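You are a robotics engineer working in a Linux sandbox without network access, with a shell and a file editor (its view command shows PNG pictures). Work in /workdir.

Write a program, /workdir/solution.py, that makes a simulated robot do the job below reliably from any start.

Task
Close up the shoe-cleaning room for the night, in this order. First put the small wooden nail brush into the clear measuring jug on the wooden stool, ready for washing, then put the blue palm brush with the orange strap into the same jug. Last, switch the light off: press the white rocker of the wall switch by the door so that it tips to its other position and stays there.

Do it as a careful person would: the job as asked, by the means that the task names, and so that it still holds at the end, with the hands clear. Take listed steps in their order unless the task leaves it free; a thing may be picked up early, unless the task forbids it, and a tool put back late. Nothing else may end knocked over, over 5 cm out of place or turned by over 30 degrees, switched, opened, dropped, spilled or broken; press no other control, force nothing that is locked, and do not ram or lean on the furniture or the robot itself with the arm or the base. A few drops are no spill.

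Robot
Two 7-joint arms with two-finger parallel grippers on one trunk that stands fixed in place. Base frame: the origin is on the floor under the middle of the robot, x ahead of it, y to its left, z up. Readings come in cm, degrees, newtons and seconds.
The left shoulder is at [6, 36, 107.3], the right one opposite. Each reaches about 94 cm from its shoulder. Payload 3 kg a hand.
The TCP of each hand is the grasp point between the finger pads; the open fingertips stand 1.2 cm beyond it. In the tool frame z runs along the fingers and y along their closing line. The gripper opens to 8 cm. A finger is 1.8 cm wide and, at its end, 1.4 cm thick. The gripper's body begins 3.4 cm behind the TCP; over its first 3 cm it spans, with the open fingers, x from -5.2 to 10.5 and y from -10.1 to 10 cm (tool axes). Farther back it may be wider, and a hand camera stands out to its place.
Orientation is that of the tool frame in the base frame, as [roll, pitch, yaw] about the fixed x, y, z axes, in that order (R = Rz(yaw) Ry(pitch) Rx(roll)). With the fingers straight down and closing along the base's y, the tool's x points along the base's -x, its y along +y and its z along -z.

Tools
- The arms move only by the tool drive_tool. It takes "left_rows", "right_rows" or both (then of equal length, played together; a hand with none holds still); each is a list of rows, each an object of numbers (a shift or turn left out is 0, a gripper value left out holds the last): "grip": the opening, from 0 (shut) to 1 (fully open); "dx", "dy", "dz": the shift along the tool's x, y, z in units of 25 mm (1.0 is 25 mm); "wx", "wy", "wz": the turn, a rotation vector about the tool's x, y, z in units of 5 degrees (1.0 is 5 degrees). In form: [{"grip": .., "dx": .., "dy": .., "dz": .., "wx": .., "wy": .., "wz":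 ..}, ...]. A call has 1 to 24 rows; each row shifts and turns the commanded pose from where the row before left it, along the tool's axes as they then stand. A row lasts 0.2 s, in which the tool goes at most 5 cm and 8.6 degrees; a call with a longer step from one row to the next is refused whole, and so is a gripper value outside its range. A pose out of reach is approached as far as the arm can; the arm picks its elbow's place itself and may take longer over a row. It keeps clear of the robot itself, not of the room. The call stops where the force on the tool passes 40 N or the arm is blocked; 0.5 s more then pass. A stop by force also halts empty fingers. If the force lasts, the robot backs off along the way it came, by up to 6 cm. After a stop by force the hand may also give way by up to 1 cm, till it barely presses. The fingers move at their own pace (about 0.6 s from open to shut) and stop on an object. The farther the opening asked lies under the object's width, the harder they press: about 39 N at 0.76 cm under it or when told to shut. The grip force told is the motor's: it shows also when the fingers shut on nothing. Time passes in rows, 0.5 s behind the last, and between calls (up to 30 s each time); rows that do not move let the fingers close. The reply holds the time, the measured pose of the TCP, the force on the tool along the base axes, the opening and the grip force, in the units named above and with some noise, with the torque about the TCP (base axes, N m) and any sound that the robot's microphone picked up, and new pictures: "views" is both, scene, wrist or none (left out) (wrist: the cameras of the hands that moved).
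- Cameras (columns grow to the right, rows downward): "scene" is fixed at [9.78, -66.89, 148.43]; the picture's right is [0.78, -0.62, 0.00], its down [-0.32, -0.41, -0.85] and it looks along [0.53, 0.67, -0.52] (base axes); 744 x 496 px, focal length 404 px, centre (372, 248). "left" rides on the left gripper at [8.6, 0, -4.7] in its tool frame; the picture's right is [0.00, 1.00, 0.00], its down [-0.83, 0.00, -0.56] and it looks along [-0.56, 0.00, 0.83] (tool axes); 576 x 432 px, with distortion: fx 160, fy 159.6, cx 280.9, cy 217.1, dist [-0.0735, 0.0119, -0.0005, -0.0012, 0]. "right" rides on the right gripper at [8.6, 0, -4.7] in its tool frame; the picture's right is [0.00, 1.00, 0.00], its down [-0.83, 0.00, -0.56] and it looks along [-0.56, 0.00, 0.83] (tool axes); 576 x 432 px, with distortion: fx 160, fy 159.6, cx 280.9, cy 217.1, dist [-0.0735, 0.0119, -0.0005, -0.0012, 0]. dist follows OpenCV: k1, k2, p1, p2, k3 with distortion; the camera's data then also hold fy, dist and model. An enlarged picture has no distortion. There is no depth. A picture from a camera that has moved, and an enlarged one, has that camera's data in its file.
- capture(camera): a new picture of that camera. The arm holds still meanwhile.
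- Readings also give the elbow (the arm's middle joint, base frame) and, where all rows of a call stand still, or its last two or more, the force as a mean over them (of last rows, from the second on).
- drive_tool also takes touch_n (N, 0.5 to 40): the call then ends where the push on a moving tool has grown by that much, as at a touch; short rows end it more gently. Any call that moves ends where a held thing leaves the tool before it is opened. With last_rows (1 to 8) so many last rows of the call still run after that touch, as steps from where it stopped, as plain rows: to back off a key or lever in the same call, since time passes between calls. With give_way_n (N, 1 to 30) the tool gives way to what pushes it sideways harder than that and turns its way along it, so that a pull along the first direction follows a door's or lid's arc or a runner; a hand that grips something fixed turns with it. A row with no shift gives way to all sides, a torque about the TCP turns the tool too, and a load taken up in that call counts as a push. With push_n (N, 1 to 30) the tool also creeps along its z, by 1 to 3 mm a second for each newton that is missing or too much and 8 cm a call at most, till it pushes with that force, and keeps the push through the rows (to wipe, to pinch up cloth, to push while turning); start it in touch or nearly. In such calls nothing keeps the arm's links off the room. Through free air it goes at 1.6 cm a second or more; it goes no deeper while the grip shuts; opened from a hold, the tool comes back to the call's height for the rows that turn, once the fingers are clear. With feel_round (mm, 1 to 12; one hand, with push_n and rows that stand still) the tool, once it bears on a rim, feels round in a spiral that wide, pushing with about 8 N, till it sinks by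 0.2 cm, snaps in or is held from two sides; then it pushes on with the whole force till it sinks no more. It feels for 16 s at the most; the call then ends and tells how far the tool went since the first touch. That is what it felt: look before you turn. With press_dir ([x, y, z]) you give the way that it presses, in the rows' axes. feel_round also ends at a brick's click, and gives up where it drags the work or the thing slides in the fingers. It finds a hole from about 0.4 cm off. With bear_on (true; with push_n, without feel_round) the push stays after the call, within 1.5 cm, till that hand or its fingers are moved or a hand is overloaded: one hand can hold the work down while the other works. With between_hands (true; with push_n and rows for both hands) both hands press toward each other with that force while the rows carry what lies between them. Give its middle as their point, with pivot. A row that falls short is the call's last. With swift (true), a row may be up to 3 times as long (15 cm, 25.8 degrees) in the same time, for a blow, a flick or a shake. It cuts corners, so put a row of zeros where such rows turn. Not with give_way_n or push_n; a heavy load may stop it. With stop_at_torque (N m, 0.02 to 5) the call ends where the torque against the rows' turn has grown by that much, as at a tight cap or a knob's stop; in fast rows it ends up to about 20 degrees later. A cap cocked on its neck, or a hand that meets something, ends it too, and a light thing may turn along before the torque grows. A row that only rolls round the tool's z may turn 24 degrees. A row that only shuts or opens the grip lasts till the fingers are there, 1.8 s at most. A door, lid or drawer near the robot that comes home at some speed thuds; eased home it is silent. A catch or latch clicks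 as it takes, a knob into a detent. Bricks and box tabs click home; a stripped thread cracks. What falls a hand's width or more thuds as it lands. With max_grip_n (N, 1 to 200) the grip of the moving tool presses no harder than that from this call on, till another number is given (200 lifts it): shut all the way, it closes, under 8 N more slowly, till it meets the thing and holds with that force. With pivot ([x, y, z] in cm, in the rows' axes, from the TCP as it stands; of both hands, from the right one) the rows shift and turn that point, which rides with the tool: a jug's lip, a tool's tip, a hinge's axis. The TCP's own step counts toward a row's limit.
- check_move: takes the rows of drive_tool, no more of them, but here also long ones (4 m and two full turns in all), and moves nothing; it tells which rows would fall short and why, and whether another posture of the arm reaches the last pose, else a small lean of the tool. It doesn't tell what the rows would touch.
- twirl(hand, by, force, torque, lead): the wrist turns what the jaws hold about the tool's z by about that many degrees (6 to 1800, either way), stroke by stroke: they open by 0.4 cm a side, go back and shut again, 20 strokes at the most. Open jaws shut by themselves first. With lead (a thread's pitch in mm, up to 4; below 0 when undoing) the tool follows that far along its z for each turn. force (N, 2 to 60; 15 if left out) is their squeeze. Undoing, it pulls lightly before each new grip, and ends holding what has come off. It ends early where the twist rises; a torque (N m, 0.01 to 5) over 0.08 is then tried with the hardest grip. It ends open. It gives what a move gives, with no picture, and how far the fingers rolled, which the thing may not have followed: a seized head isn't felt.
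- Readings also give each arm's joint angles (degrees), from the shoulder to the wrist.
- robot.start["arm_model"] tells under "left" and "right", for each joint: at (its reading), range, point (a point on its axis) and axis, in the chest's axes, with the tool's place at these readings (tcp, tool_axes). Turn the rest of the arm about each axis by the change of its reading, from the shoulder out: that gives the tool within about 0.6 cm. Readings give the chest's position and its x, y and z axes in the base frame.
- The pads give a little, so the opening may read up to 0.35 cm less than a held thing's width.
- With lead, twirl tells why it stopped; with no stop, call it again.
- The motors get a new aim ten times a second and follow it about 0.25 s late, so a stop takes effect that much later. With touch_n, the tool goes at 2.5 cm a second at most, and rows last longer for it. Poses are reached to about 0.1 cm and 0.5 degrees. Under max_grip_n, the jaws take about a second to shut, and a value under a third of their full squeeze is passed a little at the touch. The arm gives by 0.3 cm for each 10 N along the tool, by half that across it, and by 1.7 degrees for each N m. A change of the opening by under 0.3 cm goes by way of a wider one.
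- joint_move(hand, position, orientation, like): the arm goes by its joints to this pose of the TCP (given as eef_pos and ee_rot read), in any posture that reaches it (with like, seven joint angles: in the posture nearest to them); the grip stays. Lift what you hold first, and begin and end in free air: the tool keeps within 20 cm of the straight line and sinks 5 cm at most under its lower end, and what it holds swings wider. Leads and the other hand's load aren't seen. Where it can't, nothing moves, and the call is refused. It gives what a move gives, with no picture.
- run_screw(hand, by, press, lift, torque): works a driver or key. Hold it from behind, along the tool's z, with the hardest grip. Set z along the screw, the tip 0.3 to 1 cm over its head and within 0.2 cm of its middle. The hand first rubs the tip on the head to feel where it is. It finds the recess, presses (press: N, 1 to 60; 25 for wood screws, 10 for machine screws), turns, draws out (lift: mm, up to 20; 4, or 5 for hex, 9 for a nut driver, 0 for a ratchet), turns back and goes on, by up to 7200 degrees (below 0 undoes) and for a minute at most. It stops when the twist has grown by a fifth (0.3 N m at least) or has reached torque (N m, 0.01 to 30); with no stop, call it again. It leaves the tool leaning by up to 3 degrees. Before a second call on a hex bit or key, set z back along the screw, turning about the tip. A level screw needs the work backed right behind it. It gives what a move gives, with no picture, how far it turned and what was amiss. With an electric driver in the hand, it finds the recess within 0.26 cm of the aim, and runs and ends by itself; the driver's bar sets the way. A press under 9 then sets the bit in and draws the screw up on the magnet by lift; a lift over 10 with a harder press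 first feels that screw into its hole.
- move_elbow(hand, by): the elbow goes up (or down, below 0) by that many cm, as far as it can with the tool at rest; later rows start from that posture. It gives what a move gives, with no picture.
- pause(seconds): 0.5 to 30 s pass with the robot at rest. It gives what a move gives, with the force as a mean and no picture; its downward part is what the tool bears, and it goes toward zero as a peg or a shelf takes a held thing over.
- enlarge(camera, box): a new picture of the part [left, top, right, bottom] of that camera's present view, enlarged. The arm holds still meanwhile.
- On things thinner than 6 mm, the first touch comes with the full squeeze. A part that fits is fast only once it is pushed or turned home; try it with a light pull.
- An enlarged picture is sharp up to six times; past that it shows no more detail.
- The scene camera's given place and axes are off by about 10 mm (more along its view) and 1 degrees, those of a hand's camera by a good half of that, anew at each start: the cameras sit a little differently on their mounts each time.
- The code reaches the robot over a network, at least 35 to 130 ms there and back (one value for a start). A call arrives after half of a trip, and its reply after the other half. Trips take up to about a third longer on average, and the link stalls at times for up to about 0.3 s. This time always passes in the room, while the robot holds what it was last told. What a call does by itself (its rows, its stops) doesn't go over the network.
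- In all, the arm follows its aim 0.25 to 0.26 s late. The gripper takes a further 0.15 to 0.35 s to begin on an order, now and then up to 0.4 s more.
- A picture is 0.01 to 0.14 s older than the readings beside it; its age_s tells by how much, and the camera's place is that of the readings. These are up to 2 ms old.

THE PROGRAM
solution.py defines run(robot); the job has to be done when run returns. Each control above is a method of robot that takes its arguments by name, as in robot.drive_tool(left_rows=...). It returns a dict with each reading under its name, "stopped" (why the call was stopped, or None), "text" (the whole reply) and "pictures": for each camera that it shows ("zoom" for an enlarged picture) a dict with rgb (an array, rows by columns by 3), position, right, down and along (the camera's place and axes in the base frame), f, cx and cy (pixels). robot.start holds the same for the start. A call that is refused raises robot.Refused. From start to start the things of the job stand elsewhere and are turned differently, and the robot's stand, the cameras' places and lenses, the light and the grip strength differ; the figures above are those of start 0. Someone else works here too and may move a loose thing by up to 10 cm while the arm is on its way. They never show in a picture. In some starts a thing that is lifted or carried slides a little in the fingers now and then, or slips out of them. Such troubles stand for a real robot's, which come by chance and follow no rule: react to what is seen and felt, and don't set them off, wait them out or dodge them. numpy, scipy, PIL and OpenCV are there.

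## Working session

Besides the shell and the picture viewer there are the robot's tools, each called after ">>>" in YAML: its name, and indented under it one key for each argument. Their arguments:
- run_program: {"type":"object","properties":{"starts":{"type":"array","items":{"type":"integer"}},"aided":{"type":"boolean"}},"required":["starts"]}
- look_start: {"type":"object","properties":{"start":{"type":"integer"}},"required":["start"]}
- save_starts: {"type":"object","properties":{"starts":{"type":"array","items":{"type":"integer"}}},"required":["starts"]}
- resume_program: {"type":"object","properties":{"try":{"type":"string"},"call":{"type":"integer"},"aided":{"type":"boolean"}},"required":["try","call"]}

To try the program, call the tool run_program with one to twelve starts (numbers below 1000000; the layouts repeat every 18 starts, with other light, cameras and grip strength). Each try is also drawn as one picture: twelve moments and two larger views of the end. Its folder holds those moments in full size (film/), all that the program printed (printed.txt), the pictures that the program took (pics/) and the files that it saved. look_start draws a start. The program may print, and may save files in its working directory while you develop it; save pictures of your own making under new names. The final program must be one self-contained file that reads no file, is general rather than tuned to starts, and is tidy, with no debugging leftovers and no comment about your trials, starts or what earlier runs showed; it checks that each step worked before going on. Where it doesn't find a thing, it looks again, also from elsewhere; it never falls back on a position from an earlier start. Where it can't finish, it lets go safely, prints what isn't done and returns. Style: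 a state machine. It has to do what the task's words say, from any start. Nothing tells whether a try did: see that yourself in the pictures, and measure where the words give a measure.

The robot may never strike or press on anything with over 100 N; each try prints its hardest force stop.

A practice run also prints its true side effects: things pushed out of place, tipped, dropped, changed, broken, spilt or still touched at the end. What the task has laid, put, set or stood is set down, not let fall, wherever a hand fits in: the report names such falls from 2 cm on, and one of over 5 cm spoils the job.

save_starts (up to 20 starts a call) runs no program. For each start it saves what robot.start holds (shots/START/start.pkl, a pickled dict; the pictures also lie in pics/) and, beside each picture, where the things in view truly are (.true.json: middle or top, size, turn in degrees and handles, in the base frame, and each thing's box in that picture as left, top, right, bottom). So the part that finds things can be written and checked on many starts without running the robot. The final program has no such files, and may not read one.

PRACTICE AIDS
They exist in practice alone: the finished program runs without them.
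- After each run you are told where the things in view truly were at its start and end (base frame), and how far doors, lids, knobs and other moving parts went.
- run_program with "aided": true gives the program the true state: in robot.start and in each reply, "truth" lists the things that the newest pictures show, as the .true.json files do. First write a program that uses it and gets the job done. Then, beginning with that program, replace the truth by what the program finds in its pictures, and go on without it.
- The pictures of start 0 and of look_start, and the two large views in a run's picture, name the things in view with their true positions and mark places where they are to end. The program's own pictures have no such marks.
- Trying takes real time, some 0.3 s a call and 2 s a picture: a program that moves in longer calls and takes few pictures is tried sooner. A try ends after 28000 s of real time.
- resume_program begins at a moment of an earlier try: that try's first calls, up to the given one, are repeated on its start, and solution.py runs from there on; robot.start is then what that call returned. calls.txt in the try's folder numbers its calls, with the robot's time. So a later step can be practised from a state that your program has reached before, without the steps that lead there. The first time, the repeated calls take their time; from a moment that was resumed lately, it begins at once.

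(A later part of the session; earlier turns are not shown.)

View /workdir/runs/010_start4/film.png

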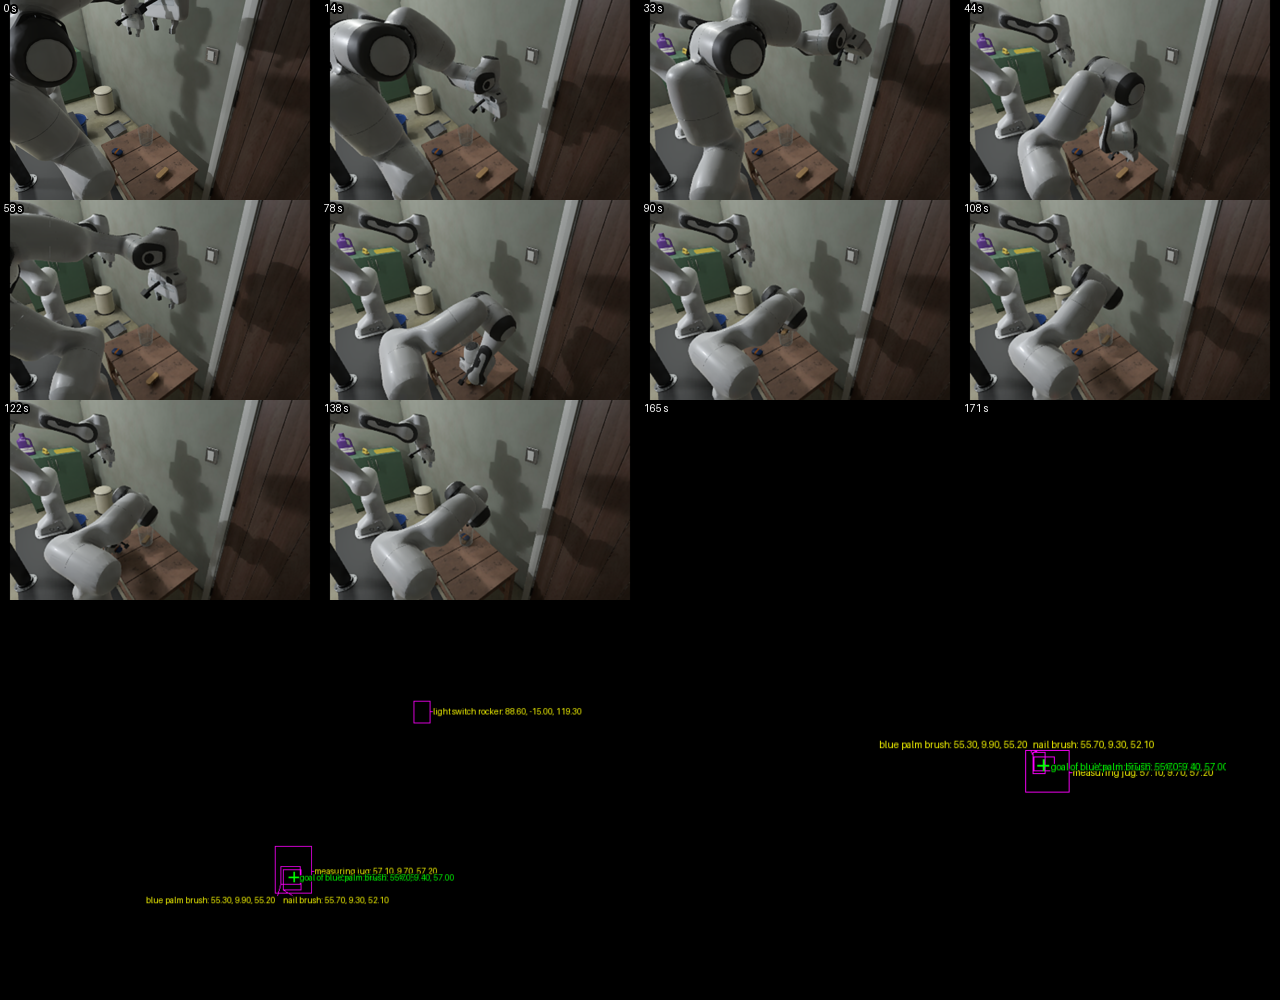

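```bash
cd /workdir; ls; ls runs src dev; cat mk.sh; wc -l src/*.py; cat src/00_head.py src/10_view.py src/20_stool.py
```

```text
dev
mk.sh
mont.py
pics
runs
shots
solution.py
solution_dev.py
src
start0
tab.py
dev:
base.py
cal.pkl
data.py
e1.py
e2.py
e3.py
e4.py
e5.py
e6.py
handview.py
harness.py
lib.py
t_brush.py
t_cal.py
t_col.py
t_col2.py
t_jug.py
t_jugavg.py
t_jugov.py
t_nm.py
t_pl.py
t_plan.py
t_pm.py
t_shape.py
t_shape2.py
t_sw.py

runs:
002_start0
003_start0
004_start16
005_start16
006_start1
007_start18
007_start19
007_start20
007_start21
007_start22
007_start23
008_start24
008_start25
008_start26
008_start27
008_start28
008_start29
008_start30
008_start31
008_start32
008_start33
008_start34
008_start35
009_start18
009_start19
009_start20
009_start21
009_start22
009_start23
009_start24
009_start25
009_start26
010_start4

src:
00_head.py
10_view.py
20_stool.py
30_jug.py
40_brush.py
50_switch.py
60_arm.py
70_plan.py
80_job.py
#!/bin/bash
# mk.sh dev|final
cd /workdir
if [ "$1" = final ]; then cat src/*.py | grep -v 'if DEBUG' > solution.py; else cat src/*.py dev/harness.py > solution.py; fi
python -c "import ast;ast.parse(open('solution.py').read())" && wc -l solution.py
   91 src/00_head.py
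   87 src/10_view.py
  122 src/20_stool.py
  148 src/30_jug.py
  163 src/40_brush.py
   64 src/50_switch.py
  117 src/60_arm.py
  168 src/70_plan.py
  324 src/80_job.py
 1284 total
"""Close up the shoe-cleaning room: both brushes into the jug, then the light off.

All lengths are in cm and all angles in radians unless a name says degrees.
Places are in the robot's base frame. A pose is a 4 x 4 matrix.
"""
import itertools
from typing import NamedTuple

import cv2
import numpy as np
from scipy.optimize import least_squares
from scipy.spatial.transform import Rotation

HANDS = ("left", "right")
UP = np.array([0.0, 0.0, 1.0])
FINGERS_DOWN = np.diag([-1.0, 1.0, -1.0])


class Trouble(Exception):
    """A step cannot be done as things stand."""


# ---------------------------------------------------------------- geometry

def turn(axis, angle):
    """Rotation matrices about the x, y or z axis."""
    return Rotation.from_rotvec(np.multiply.outer(angle, np.eye(3)["xyz".index(axis)])).as_matrix()


def make_pose(position, axes):
    position, axes = np.asarray(position, float), np.asarray(axes, float)
    pose = np.zeros(np.broadcast_shapes(position.shape[:-1], axes.shape[:-2]) + (4, 4))
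    pose[..., :3, :3], pose[..., :3, 3], pose[..., 3, 3] = axes, position, 1.0
    return pose


def shifted(pose, shift):
    """The pose moved by a shift along the base axes."""
    return make_pose(pose[..., :3, 3] + shift, pose[..., :3, :3])


def place(pose, points):
    """Points of a pose's own frame in the outer frame."""
    return points @ np.swapaxes(pose[..., :3, :3], -1, -2) + pose[..., None, :3, 3]


def unit(vector):
    return vector / np.linalg.norm(vector, axis=-1, keepdims=True)


def heading(pose):
    """The bearing of a pose's x axis."""
    return np.arctan2(pose[1, 0], pose[0, 0])


def excess(value, limit, scale):
    """The cost of a value that lies over its limit."""
    return (np.maximum(value - limit, 0) / scale) ** 2


def gap(a, b):
    """Distance and angle between two poses."""
    return (np.linalg.norm(a[:3, 3] - b[:3, 3]),
            Rotation.from_matrix(a[:3, :3].T @ b[:3, :3]).magnitude())


def between(a, b, step, degrees):
    """Evenly spaced poses after a, up to and including b."""
    distance, angle = gap(a, b)
    count = max(1, int(np.ceil(max(distance / step, np.degrees(angle) / degrees))))
    share = np.arange(1, count + 1)[:, None] / count
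    spin = Rotation.from_matrix(a[:3, :3].T @ b[:3, :3]).as_rotvec()
    return make_pose(a[:3, 3] + share * (b[:3, 3] - a[:3, 3]),
                     a[:3, :3] @ Rotation.from_rotvec(share * spin).as_matrix())


def corners(low, high):
    return np.array(list(itertools.product(*zip(low, high))), float)


def corner_distance(aside, over):
    """Signed distance to a square corner, from the signed distances to its two faces."""
    return np.hypot(np.maximum(aside, 0), np.maximum(over, 0)) + np.minimum(np.maximum(aside, over), 0)


def box_distance(points, low, high):
    """Signed distance from points to a box along the axes."""
    out = np.maximum(np.asarray(low) - points, points - np.asarray(high))
    return np.linalg.norm(np.maximum(out, 0), axis=-1) + np.minimum(out.max(axis=-1), 0)


# ---------------------------------------------------------------- pictures

class Camera:
    """What has been measured about one camera."""

    def __init__(self):
        self.mount_error = np.zeros(6)  # shift and rotation vector, in the camera's axes
        self.tint = np.zeros(2)  # the chroma in which it shows the stool's wood


class View:
    """A picture, with the measured errors of its camera taken out."""

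    def __init__(self, camera, picture):
        self.camera = camera
        self.rgb = picture["rgb"]
        self.size = np.array(self.rgb.shape[1::-1])
        self.focal = np.array([picture["f"], picture.get("fy", picture["f"])])
        self.centre = np.array([picture["cx"], picture["cy"]]) - 0.5
        self.distortion = picture.get("dist")
        axes = np.stack([picture["right"], picture["down"], picture["along"]], axis=1)
        self.told = make_pose(picture["position"], Rotation.from_matrix(axes).as_matrix())

    def pose(self, error=None):
        error = self.camera.mount_error if error is None else error
        return self.told @ make_pose(error[:3], Rotation.from_rotvec(error[3:]).as_matrix())

    def project(self, points, pose=None):
        pose = self.pose() if pose is None else pose
        local = (points - pose[:3, 3]) @ pose[:3, :3]
        flat = local[..., :2] / np.maximum(local[..., 2:], 1e-3)
        if self.distortion is not None:
            k1, k2, p1, p2, k3 = self.distortion
            x, y = np.moveaxis(np.clip(flat, -3, 3), -1, 0)
            r2 = x * x + y * y
            gain = 1 + r2 * (k1 + r2 * (k2 + r2 * k3))
            flat = np.stack([x * gain + 2 * p1 * x * y + p2 * (r2 + 2 * x * x),
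                             y * gain + p1 * (r2 + 2 * y * y) + 2 * p2 * x * y], axis=-1)
        return flat * self.focal + self.centre

    def inside(self, pixels, border=0):
        return np.all((pixels >= border) & (pixels <= self.size - 1 - border), axis=-1)

    def on_plane(self, pixels, level, axis=2, error=None):
        """Where the rays of an enlarged picture meet the plane at that level of a base axis."""
        pose = self.pose(error)
        flat = (pixels - self.centre) / self.focal
        rays = np.concatenate([flat, np.ones_like(flat[..., :1])], axis=-1) @ pose[:3, :3].T
        return pose[:3, 3] + rays * ((level - pose[axis, 3]) / rays[..., axis:axis + 1])

    def sample(self, points):
        return read(self.rgb, self.project(points))

    def hues(self, rgb=None, blur=1.0):
        """How much redder and yellower than the stool's wood each pixel is."""
        red, yellow = chroma(self.rgb if rgb is None else rgb, blur)
        return red - self.camera.tint[0], yellow - self.camera.tint[1]


def read(image, pixels):
    """The values of an image at a two-dimensional array of pixels; zero where it ends."""
    pixels = pixels.astype(np.float32)
    return cv2.remap(image, pixels[..., 0], pixels[..., 1], cv2.INTER_LINEAR)


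def level_grid(low, high, height, step):
    x, y = np.meshgrid(np.arange(low[0], high[0], step), np.arange(low[1], high[1], step), indexing="ij")
    return np.stack([x, y, np.full_like(x, height)], axis=-1)


def chroma(rgb, blur=1.0):
    """Red against green and green against blue, as log ratios that shade leaves nearly alone."""
    logs = np.log(cv2.GaussianBlur(rgb.astype(np.float32), (0, 0), blur) + 4.0)
    return logs[..., 0] - logs[..., 1], logs[..., 1] - logs[..., 2]


def disc(radius):
    return cv2.getStructuringElement(cv2.MORPH_ELLIPSE, (2 * radius + 1, 2 * radius + 1))


def blobs(mask):
    """The connected parts of a mask, the largest first."""
    count, labels, stats, _ = cv2.connectedComponentsWithStats(mask.astype(np.uint8))
    for label in sorted(range(1, count), key=lambda k: -stats[k, cv2.CC_STAT_AREA]):
        yield labels == label


# ---------------------------------------------------------------- the stool and the cameras' mounts

STOOL_HEIGHT = 50.0
ARMS_REACH = ((10.0, -70.0), (100.0, 70.0))
TEXTURE_STEP = 0.1


class Stool:
    """The top of the stool: a level rectangle."""

    def __init__(self, low, high, height):
        self.low, self.high, self.height = np.array(low), np.array(high), height
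        self.middle = np.append((self.low + self.high) / 2, height)

    def corners(self, rise=0.0, margin=0.0):
        return corners([*(self.low - margin), self.height], [*(self.high + margin), self.height + rise])

    def holds(self, points, margin=0.0):
        flat = points[..., :2]
        return np.all((flat > self.low - margin) & (flat < self.high + margin), axis=-1)


def find_stool(views, height):
    """The largest patch of a level plane that is redder than the room from every view."""
    step = 0.5
    grid = level_grid(*ARMS_REACH, height, step)
    wood = np.all([chroma(view.sample(grid))[0] > np.median(chroma(view.rgb)[0]) + 0.11 for view in views], axis=0)
    wood = cv2.morphologyEx(wood.astype(np.uint8), cv2.MORPH_CLOSE, disc(3))
    depth = cv2.distanceTransform(np.pad(wood, 1), cv2.DIST_L2, 3)[1:-1, 1:-1]
    seed = np.unravel_index(depth.argmax(), depth.shape)
    spans = [(max(0, k - 20), k + 20) for k in seed]
    for axis in (0, 1, 0, 1, 0):
        filled = np.moveaxis(wood, axis, 0)[:, slice(*spans[1 - axis])].mean(axis=1)
        gaps = np.concatenate([[-1], np.flatnonzero(filled < 0.5), [len(filled)]])
        spans[axis] = (gaps[gaps < seed[axis]].max() + 1, gaps[gaps > seed[axis]].min())
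    low, high = ARMS_REACH[0] + step * (np.transpose(spans) - 0.5)
    return Stool(low, high, height) if np.all(high - low > 30) else None


def measure_tint(view, stool):
    grid = level_grid(stool.low + 3, stool.high - 3, stool.height, 0.25)
    red, yellow = chroma(view.sample(grid))
    seen = view.inside(view.project(grid), 2)
    if seen.any():
        wood = seen & (red > np.percentile(red[seen], 85) - 0.06)
        view.camera.tint = np.array([np.median(red[wood]), np.median(yellow[wood])])


def wood_texture(view, grid):
    """The grain and flecks of the stool's top as seen from straight above, and where it is seen."""
    rgb = view.sample(grid)
    grey = np.log(rgb[..., :2].astype(np.float32).mean(axis=-1) + 4.0)
    detail = cv2.GaussianBlur(grey, (0, 0), 1.2) - cv2.GaussianBlur(grey, (0, 0), 6.0)
    red, yellow = view.hues(rgb, 2.0)
    seen = (np.abs(red) < 0.06) & (np.abs(yellow) < 0.09) & view.inside(view.project(grid))
    seen = cv2.morphologyEx(seen.astype(np.uint8), cv2.MORPH_CLOSE, disc(8))
    return np.clip(detail, -0.2, 0.2), cv2.erode(seen, disc(14))


def peak_offset(before, at, after):
    return 0.5 * (before - after) / min(before - 2 * at + after, -1e-6)


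def match_flecks(first, second, reach):
    """Pairs of array places at which two textures show the same fleck."""
    (base, base_seen), (other, other_seen) = first, second
    half = 18
    pad = half + reach
    base, other = np.pad(base, pad), np.pad(other, pad)
    spots = cv2.goodFeaturesToTrack(first[0], 220, 0.01, 16, mask=base_seen & other_seen, blockSize=13)
    pairs = []
    for col, row in [] if spots is None else spots[:, 0].astype(int):
        patch = base[row + reach:row + pad + half + 1, col + reach:col + pad + half + 1]
        score = cv2.matchTemplate(other[row:row + 2 * pad + 1, col:col + 2 * pad + 1], patch,
                                  cv2.TM_CCOEFF_NORMED)
        i, j = np.unravel_index(score.argmax(), score.shape)
        if score[i, j] > 0.7 and 0 < i < 2 * reach and 0 < j < 2 * reach:
            pairs.append([[row, col], [row + i - reach + peak_offset(*score[i - 1:i + 2, j]),
                                       col + j - reach + peak_offset(*score[i, j - 1:j + 2])]])
    return np.reshape(pairs, (-1, 2, 2))


def calibrate(views, stool):
    """Fit the cameras' mounts and the stool's height so that all views agree on its top.

    Returns the typical disagreement that is left.
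    """
    cameras = list(dict.fromkeys(view.camera for view in views))
    spread = np.tile([0.6, 0.6, 0.6, 0.012, 0.012, 0.012], len(cameras))
    for reach in (45, 8):
        grid = level_grid(stool.low, stool.high, stool.height, TEXTURE_STEP)
        textures = [wood_texture(view, grid) for view in views]
        links = []
        for view, texture in zip(views[1:], textures[1:]):
            pairs = match_flecks(textures[0], texture, reach)
            if len(pairs) >= 12:
                points = grid[0, 0] + TEXTURE_STEP * np.pad(pairs, [(0, 0), (0, 0), (0, 1)])
                links.append((view, views[0].project(points[:, 0]), view.project(points[:, 1])))
        if not links:
            return np.inf

        def misses(values):
            errors = dict(zip(cameras, values[:-1].reshape(-1, 6)))
            return np.concatenate([
                views[0].on_plane(here, values[-1], error=errors[views[0].camera])
                - view.on_plane(there, values[-1], error=errors[view.camera])
                for view, here, there in links])[:, :2]

        def residuals(values):
            return np.concatenate([misses(values).ravel(), 0.03 * values[:-1] / spread,
                                   [0.03 * (values[-1] - STOOL_HEIGHT)]])

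        values = np.append([camera.mount_error for camera in cameras], stool.height)
        for loss, scale in (("soft_l1", 0.2), ("cauchy", 0.06)):
            values = least_squares(residuals, values, loss=loss, f_scale=scale,
                                   x_scale=np.append(spread, 1.0), max_nfev=40).x
        for camera, error in zip(cameras, values[:-1].reshape(-1, 6)):
            camera.mount_error = error
        stool.height = stool.middle[2] = values[-1]
    return np.median(np.linalg.norm(misses(values), axis=1))
```

```bash
cd /workdir; cat src/30_jug.py src/40_brush.py src/50_switch.py
```

```text
# ---------------------------------------------------------------- the jug
# Its frame stands under the middle of its base, with x toward the handle.

JUG_HEIGHT, JUG_FOOT, JUG_RIM, JUG_SPOUT, JUG_WALL = 14.5, 5.0, 6.0, 1.15, 0.3
HANDLE_LINE = np.array([[6.0, 13.0], [8.4, 13.0], [9.3, 12.5], [9.55, 11.3], [9.55, 3.0]])
HANDLE_HALF_WIDTH, HANDLE_HALF_THICKNESS = 1.05, 0.55
HANDLE_BOX = ((6.0, -1.1, -100.0), (10.2, 1.1, 13.7))
JUG_STAGES = ((0.3, 2.0, 0.33, np.pi), (0.15, 0.6, 0.15, 0.25), (0.08, 0.2, 0.05, 0.06))  # blur, span, step, swing


def jug_radius(height, bearing=None):
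    """The outer radius at a height; with a bearing from the handle, the spout counts too."""
    radius = JUG_FOOT + (JUG_RIM - JUG_FOOT) * np.clip(height / JUG_HEIGHT, 0, 1)
    if bearing is None:
        return radius
    off_spout = np.abs(bearing % (2 * np.pi) - np.pi)
    return radius + JUG_SPOUT * np.exp(-(off_spout / 0.3) ** 2) * np.clip((height - 11.0) / 3.5, 0, 1)


def jug_ring(height, count, radius=None):
    bearing = np.linspace(0, 2 * np.pi, count, endpoint=False)
    radius = jug_radius(height, bearing) if radius is None else radius
    return np.stack([radius * np.cos(bearing), radius * np.sin(bearing), np.full(count, height)], axis=1)


def handle_points():
    steps = [np.linspace(a, b, int(np.linalg.norm(b - a) / 0.6) + 1, endpoint=False)
             for a, b in zip(HANDLE_LINE, HANDLE_LINE[1:])]
    return np.insert(np.concatenate(steps), 1, 0.0, axis=1)


def jug_poses(places, stool):
    """Poses from rows of x, y and the handle's bearing."""
    places = np.asarray(places, float)
    position = np.concatenate([places[..., :2], np.full_like(places[..., :1], stool.height)], axis=-1)
    return make_pose(position, turn("z", places[..., 2]))


def jug_distance(points, jug):
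    """Signed distance from points to the jug with its handle and all under them."""
    local = (points - jug[:3, 3]) @ jug[:3, :3]
    x, y, z = np.moveaxis(local, -1, 0)
    body = corner_distance(np.hypot(x, y) - jug_radius(JUG_HEIGHT, np.arctan2(y, x)), z - JUG_HEIGHT)
    return np.minimum(body, box_distance(local, *HANDLE_BOX))


def mouth_distance(points):
    """Signed distance to the jug's wall from points of its own frame that lie in it or over it."""
    x, y, z = np.moveaxis(points, -1, 0)
    return corner_distance(jug_radius(z) - JUG_WALL - np.hypot(x, y), z - JUG_HEIGHT)


class JugEvidence:
    """What one view tells of the jug, whose clear plastic dulls the red of the stool behind it."""

    def __init__(self, view, stool):
        self.view = view
        self.eye = view.pose()[:3, 3]
        self.stool = stool
        red, yellow = view.hues(blur=1.5)
        top = np.zeros(red.shape, np.uint8)
        outline = view.project(level_grid(stool.low + 1.2, stool.high - 0.5, stool.height, 1.0)).reshape(-1, 2)
        cv2.fillConvexPoly(top, cv2.convexHull(np.clip(outline, -5000, 5000).astype(np.int32)), 1)
        self.on_top = top > 0
        dulled = (red < -0.045) & (red > -0.18) & (yellow < 0.02)
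        plain = (red > -0.025) & (np.abs(yellow) < 0.08)
        self.haze = (self.on_top * (dulled - 1.5 * plain)).astype(np.float32)

    def haze_score(self, poses, points):
        return read(self.haze, self.view.project(place(poses, points))).mean(axis=1)

    def slopes(self, jug, blur):
        """The picture's gradient, of redness over the stool and of brightness elsewhere."""
        depth = (jug[:3, 3] + 7 * UP - self.eye) @ self.view.pose()[:3, 2]
        sigma = float(np.clip(blur * self.view.focal[0] / max(depth, 5.0), 1.0, 12.0))
        red = np.clip(self.view.hues(blur=0.7)[0], -0.19, 0.02)
        light = np.log(self.view.rgb[..., 1].astype(np.float32) + 4.0)
        layers = [cv2.GaussianBlur(image, (0, 0), sigma) * sigma * gain for image, gain in ((red, 60), (light, 30))]
        return np.stack([np.where(self.on_top, *(np.gradient(layer, axis=axis) for layer in layers))
                         for axis in (1, 0)], axis=-1).astype(np.float32)

    def edge_score(self, slopes, poses):
        """How well the outlines of the jug at these nearby poses lie on edges of the picture."""
        middle = poses[len(poses) // 2]
        eye = (self.eye - middle[:3, 3]) @ middle[:3, :3]
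        lines = [jug_ring(JUG_HEIGHT, 72), jug_ring(0.2, 30), jug_ring(0.3, 20, 3.8)]
        lines = [np.vstack([line, line[:1]]) for line in lines]
        slant = (JUG_FOOT + (JUG_RIM - JUG_FOOT) * eye[2] / JUG_HEIGHT) / np.hypot(*eye[:2])
        if slant < 1:
            heights = np.linspace(0.5, 11.0, 13)
            for side in (-1, 1):
                bearing = np.arctan2(eye[1], eye[0]) + side * np.arccos(slant)
                lines.append(np.column_stack([np.outer(jug_radius(heights), [np.cos(bearing), np.sin(bearing)]),
                                              heights]))
        handle = handle_points()
        across = unit(np.cross(np.gradient(handle, axis=0), handle - eye))
        size = np.array([HANDLE_HALF_THICKNESS, HANDLE_HALF_WIDTH, HANDLE_HALF_THICKNESS])
        lines += [handle + side * size * unit(size * across) for side in (-1, 1)]
        starts = self.view.project(place(poses, np.vstack([line[:-1] for line in lines])))
        ends = self.view.project(place(poses, np.vstack([line[1:] for line in lines])))
        along = unit(ends - starts + 1e-9)
        slope = read(slopes, (starts + ends) / 2)
        crossing = np.abs(slope[..., 0] * along[..., 1] - slope[..., 1] * along[..., 0])
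        running = np.abs(np.sum(slope * along, axis=-1))
        return (np.tanh(crossing) - np.tanh(running)).mean(axis=1)


def find_jug(views, stool, last=None):
    """The pose of the upright jug, or None. It is sought at its last pose first."""
    evidence = [JugEvidence(view, stool) for view in views]
    fits = [] if last is None else [fit_jug(evidence, stool, (*last[:2, 3], heading(last)), JUG_STAGES[1:])]
    body = np.vstack([jug_ring(height, 12, jug_radius(height) - 0.6) for height in (0.3, 0.3, 4, 8, 11, 14)])
    places = level_grid(stool.low + 2, stool.high - 1, 0.0, 1.0).reshape(-1, 3)
    haze = sum(item.haze_score(jug_poses(places, stool), body) for item in evidence)
    for _ in range(3):
        best = places[haze.argmax()]
        fits.append(fit_jug(evidence, stool, best, JUG_STAGES))
        haze[np.linalg.norm(places - best, axis=1) < 4.0] = -np.inf
        if max(scores.max() for _, scores in fits) > 0.35:
            break
    top = max(scores.sum() for _, scores in fits)
    pose, scores = next(fit for fit in fits if fit[1].sum() > top - 0.04)
    if DEBUG: LOG.append(('jug', [f[1].round(2).tolist() for f in fits]))
    return pose if scores.max() > 0.25 else None


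def fit_jug(evidence, stool, guess, stages):
    """Close in on the jug's place and the handle's bearing; gives its pose and each view's score."""
    best = np.array(guess)
    for blur, span, step, swing in stages:
        slopes = [item.slopes(jug_poses(best, stool), blur) for item in evidence]

        def scores(places):
            return np.array([item.edge_score(slope, jug_poses(places, stool))
                             for item, slope in zip(evidence, slopes)])

        shifts = np.arange(-span, span + step / 2, step)
        for _ in range(2):
            places = best + [(dx, dy, 0.0) for dx in shifts for dy in shifts]
            best = places[scores(places).sum(axis=0).argmax()]
            places = best + np.outer(np.linspace(-swing, swing, 61 if swing > 1 else 11), UP)
            score = np.array([scores(row[None]).sum() + 0.05 * sum(
                item.haze_score(jug_poses(row[None], stool), handle_points())[0] for item in evidence)
                for row in places])
            best = places[score.argmax()]
    return jug_poses(best, stool), scores(best[None])[:, 0]


# ---------------------------------------------------------------- the brushes
# A brush's frame lies in the middle of its coloured back: x along it, z away from the bristles.

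OUTLINE_SIDES = 36


class Brush:
    """The make of a brush: a rounded back of one colour, with bristles under it."""

    def __init__(self, name, half, roundness, below, above, mask, fringe):
        self.name = name
        self.half = np.array(half)
        self.roundness = roundness
        self.mask, self.fringe = mask, fringe  # its pixels in a view, and by how many they fall short of its edge
        self.rests = ((0.0, below), (np.pi, above), (np.pi / 2, half[1]))  # roll, and height of the back
        bearing = np.linspace(0, 2 * np.pi, 24, endpoint=False)
        circle = np.column_stack([np.cos(bearing), np.sin(bearing)])
        plan = self.half[:2] * np.sign(circle) * np.abs(circle) ** (2 - 2 / roundness[0])
        self.body = np.vstack([np.insert(size * plan, 2, z, axis=1)
                               for size, z in ((0.9, above), (1.0, 0.0), (0.92, -below))])

    def support(self, directions):
        """How far the back reaches in these directions of its own frame."""
        plan, side = self.roundness
        x, y, z = np.moveaxis(np.abs(directions) * self.half + 1e-9, -1, 0)
        return ((x ** plan + y ** plan) ** (side / plan) + z ** side) ** (1 / side)

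    def footprint(self, pose):
        """The level frame along the brush at this pose, and the far corner of the box round it."""
        frame = make_pose(pose[:3, 3], turn("z", heading(pose)))
        points = place(np.linalg.inv(frame) @ pose, self.body)
        return frame, np.append(np.abs(points[:, :2]).max(axis=0), points[:, 2].max())

    def distance(self, points, pose):
        """Signed distance from points to the box round the brush and all under it."""
        frame, corner = self.footprint(pose)
        return box_distance(place(np.linalg.inv(frame), points), (*-corner[:2], -100.0), corner)


def opened(mask, radius):
    return cv2.morphologyEx(mask.astype(np.uint8), cv2.MORPH_OPEN, disc(radius))


def pale_wood(view):
    """Yellower than the stool without being redder, as shade on the stool is, and not dim beside its like."""
    red, yellow = view.hues()
    vivid = cv2.dilate(((red > 0.3) | (red < -0.4)).astype(np.uint8), disc(3)) > 0
    wood = opened((yellow - 1.5 * np.maximum(red, 0) > 0.11) & (red > -0.13) & ~vivid, 2)
    strength = wood * yellow * cv2.GaussianBlur(view.rgb[..., 1].astype(np.float32), (0, 0), 0.8)
    strongest = cv2.dilate(cv2.GaussianBlur(strength, (0, 0), 2), np.ones((41, 41), np.uint8))
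    return opened(strength > 0.45 * strongest + 1e-3, 2)


def blue_plastic(view):
    red, yellow = view.hues()
    return opened((yellow < -0.38) & (red < -0.3), 1)


NAIL_BRUSH = Brush("nail brush", (4.77, 1.93, 1.15), (1.32, 1.28), 2.5, 0.9, pale_wood, 0.4)
PALM_BRUSH = Brush("palm brush", (4.13, 2.53, 1.3), (1.42, 1.65), 1.76, 1.1, blue_plastic, 1.0)


def outline_planes(brush, view, mask, centre):
    """Planes through the camera that touch the brush's outline near a point.

    Each row holds a normal, an offset and how far off the plane may be.
    """
    pose = view.pose()
    depth = (centre - pose[:3, 3]) @ pose[:3, 2]
    if depth < 3.0:
        return np.zeros((0, 5))
    pixel, scale = view.project(centre), view.focal[0] / depth
    reach = view.project(centre + (brush.half[0] + 3.0) * unit(corners((-1, -1, -1), (1, 1, 1))))
    radius = np.linalg.norm(reach - pixel, axis=1).max()
    found = []
    for blob in blobs(mask):
        points = cv2.findNonZero(blob.astype(np.uint8))[:, 0]
        if len(points) < 0.4 * scale ** 2:
            break
        if np.linalg.norm(points - pixel, axis=1).min() < brush.half[0] * scale:
            found.append(points[np.linalg.norm(points - pixel, axis=1) < radius])
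    if not found:
        return np.zeros((0, 5))
    hull = cv2.convexHull(np.vstack(found))[:, 0].astype(float)
    bearing = np.linspace(0, 2 * np.pi, OUTLINE_SIDES, endpoint=False)
    outward = np.column_stack([np.cos(bearing), np.sin(bearing)])
    touch = hull[(hull @ outward.T).argmax(axis=0)]
    normals = np.column_stack([outward * view.focal, -np.sum(outward * (touch - view.centre), axis=1) - brush.fringe])
    normals = unit(normals[view.inside(touch, 3)]) @ pose[:3, :3].T
    return np.column_stack([normals, normals @ pose[:3, 3], np.full(len(normals), 0.08 + 0.0015 * depth)])


def overhang(brush, pose, planes):
    """How far a brush at this pose sticks out through each plane, against what is allowed."""
    reach = planes[:, :3] @ pose[:3, 3] + brush.support(planes[:, :3] @ pose[:3, :3])
    return (reach - planes[:, 3]) / planes[:, 4]


def fit_brush(brush, views, masks, guesses, axes, freedom):
    """The pose near one of the guesses that fits the outlines best, and the share of one outline that it fits.

    Freedom tells how far the brush may be shifted along and turned about each of the axes.
    """
    def moved(guess, change):
        return make_pose(guess[:3, 3] + axes @ change[:3],
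                         Rotation.from_rotvec(axes @ change[3:]).as_matrix() @ guess[:3, :3])

    def solve(guess, change):
        fit = least_squares(lambda change: np.append(overhang(brush, moved(guess, change), planes), change / freedom),
                            change, loss="cauchy", x_scale=[1, 1, 1, 0.3, 0.3, 0.3], ftol=1e-4, max_nfev=30)
        return fit.cost, guess, fit.x

    best = guesses[0]
    fits = [(0.0, guess, np.zeros(6)) for guess in guesses]
    for _ in range(2):
        outlines = [outline_planes(brush, view, mask, best[:3, 3]) for view, mask in zip(views, masks)]
        planes = np.vstack(outlines)
        if len(planes) < OUTLINE_SIDES / 2:
            return best, 0.0
        fits = sorted((solve(guess, change) for _, guess, change in fits), key=lambda fit: fit[0])[:4]
        best = moved(*fits[0][1:])
    return best, max(np.sum(np.abs(overhang(brush, best, planes)) < 2) for planes in outlines) / OUTLINE_SIDES


def find_brush(brush, views, stool):
    """The pose of the brush as it lies on the stool, or None."""
    masks = [brush.mask(view) for view in views]
    grid = level_grid(stool.low - 3, stool.high + 3, stool.height + 2.0, 0.5)
    votes = sum(cv2.blur(read(mask.astype(np.float32), view.project(grid)), (11, 11))
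                for view, mask in zip(views, masks)) * stool.holds(grid)
    for _ in range(3):
        if votes.max() < 0.2:
            break
        spot = grid[np.unravel_index(votes.argmax(), votes.shape)]
        guesses = [make_pose((*spot[:2], stool.height + height), turn("z", yaw) @ turn("x", roll))
                   for roll, height in brush.rests for yaw in np.radians([0, 60, 120])]
        pose, share = fit_brush(brush, views, masks, guesses, np.eye(3), np.array([4, 4, 0.1, 0.02, 0.02, 3]))
        if DEBUG: LOG.append(('find', brush.name, round(votes.max(), 2), round(share, 2)))
        if share > 0.7 and stool.holds(pose[:3, 3], 1.0):
            return pose
        votes[np.linalg.norm(grid - spot, axis=-1) < 6.0] = 0.0
    return None


def find_held_brush(brush, views, tool, held):
    """The pose in the tool's frame of a brush that may have slid between the fingers, or None."""
    guesses = [tool @ make_pose(held[:3, 3], turn("y", swing) @ held[:3, :3]) for swing in (0.0, -0.7, 0.7)]
    pose, share = fit_brush(brush, views, [brush.mask(view) for view in views], guesses, tool[:3, :3],
                            np.array([1.5, 0.15, 0.7, 0.1, 0.4, 0.1]))
    pose = np.linalg.inv(tool) @ pose
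    if DEBUG: LOG.append(('held', brush.name, round(share, 2), pose[:3, 3].round(2)))
    return pose if share > 0.55 and np.linalg.norm(pose[:3, 3]) < brush.half[0] + 1.0 else None


def shows_in_jug(brush, views, jug):
    """The most cubic centimetres of the jug's inside at which two views both show the brush's colour."""
    inside = np.concatenate([level_grid((-5, -5), (5.1, 5.1), height, 0.5) for height in np.arange(1, 13, 0.5)])
    hollow = np.hypot(inside[..., 0], inside[..., 1]) < jug_radius(inside[..., 2]) - 0.7
    votes = [read(brush.mask(view), view.project(place(jug, inside))) * hollow for view in views]
    if DEBUG: LOG.append(('injug', brush.name, [int(v.sum() / 8) for v in votes], int((sum(votes) >= 2).sum() / 8)))
    return np.sum(sum(votes) >= 2) / 8


# ---------------------------------------------------------------- the switch
# Its place is the middle of the rocker's crease. The wall faces the robot.

ROCKER_HALF_WIDTH, ROCKER_HALF_HEIGHT, ROCKER_RISE = 2.2, 2.8, 0.7
WALL_PATCH = ((-60.0, 90.0), (40.0, 150.0))  # the stretch of y and z in which a switch can be reached


def brightness(rgb):
    return np.log(rgb.astype(np.float32).mean(axis=-1) + 4.0)


def find_switch(views, nearest):
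    """The place at which all views show an even, light rectangle in a darker frame, and how clearly."""
    step = 0.25
    grid = np.roll(level_grid(*WALL_PATCH, 0.0, step), 1, axis=-1)
    wide, tall = round(ROCKER_HALF_WIDTH / step), round(ROCKER_HALF_HEIGHT / step)
    best = (None, -np.inf)
    for depth in np.arange(nearest, ARMS_REACH[1][0], 0.75):
        grid[..., 0] = depth
        score = 0.0
        for view in views:
            light = brightness(view.sample(grid))
            steps = []
            for axis, half, strip in ((0, wide, (2 * tall - 3, 2)), (1, tall, (2, 2 * wide - 3))):
                smooth = cv2.blur(light, strip)
                steps += [np.roll(smooth, side * (half - 2), axis) - np.roll(smooth, side * (half + 3), axis)
                          for side in (-1, 1)]
            steps = np.tanh(np.array(steps) / 0.5)
            score = score + (steps.min(axis=0) + steps.mean(axis=0)) / (2 * len(views))
        if score.max() > best[1]:
            best = (grid[np.unravel_index(score.argmax(), score.shape)].copy(), score.max())
    return best


def fit_rocker(views, guess):
    """From views at a slant: the switch's place, the half that stands out (1 is the upper), and the fit."""
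    lights = [cv2.GaussianBlur(brightness(view.rgb), (0, 0), 1.0) for view in views]
    heights = np.linspace(-0.9, 0.9, 16) * ROCKER_HALF_HEIGHT
    widths = np.linspace(-0.8, 0.8, 4) * ROCKER_HALF_WIDTH

    def scores(places, proud, blur):
        total = 0.0
        for view, light in zip(views, lights):
            far = np.sign(guess[1] - view.pose()[1, 3])
            edge = np.array([(far * ROCKER_HALF_WIDTH, z, far, 0) for z in heights]
                            + [(y, end * ROCKER_HALF_HEIGHT, 0, end) for y in widths for end in (-1, 1)])
            rise = ROCKER_RISE * np.maximum(proud * edge[:, 1], 0) / ROCKER_HALF_HEIGHT
            inner, outer = (read(light, view.project(
                places[:, None] + np.column_stack([-rise, edge[:, :2] + side * blur * edge[:, 2:]])))
                for side in (-1, 1))
            total = total + np.tanh((inner - outer) / 0.5).mean(axis=1) / len(views)
        return total

    fits = []
    for proud in (1, -1):
        best = guess
        for blur, span in ((0.4, 2.0), (0.15, 0.5), (0.06, 0.2)):
            places = best + list(itertools.product(np.linspace(-span, span, 15), repeat=3))
            score = scores(places, proud, blur)
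            best = places[score.argmax()]
        fits.append((best, proud, score.max()))
    return max(fits, key=lambda fit: fit[2])
```

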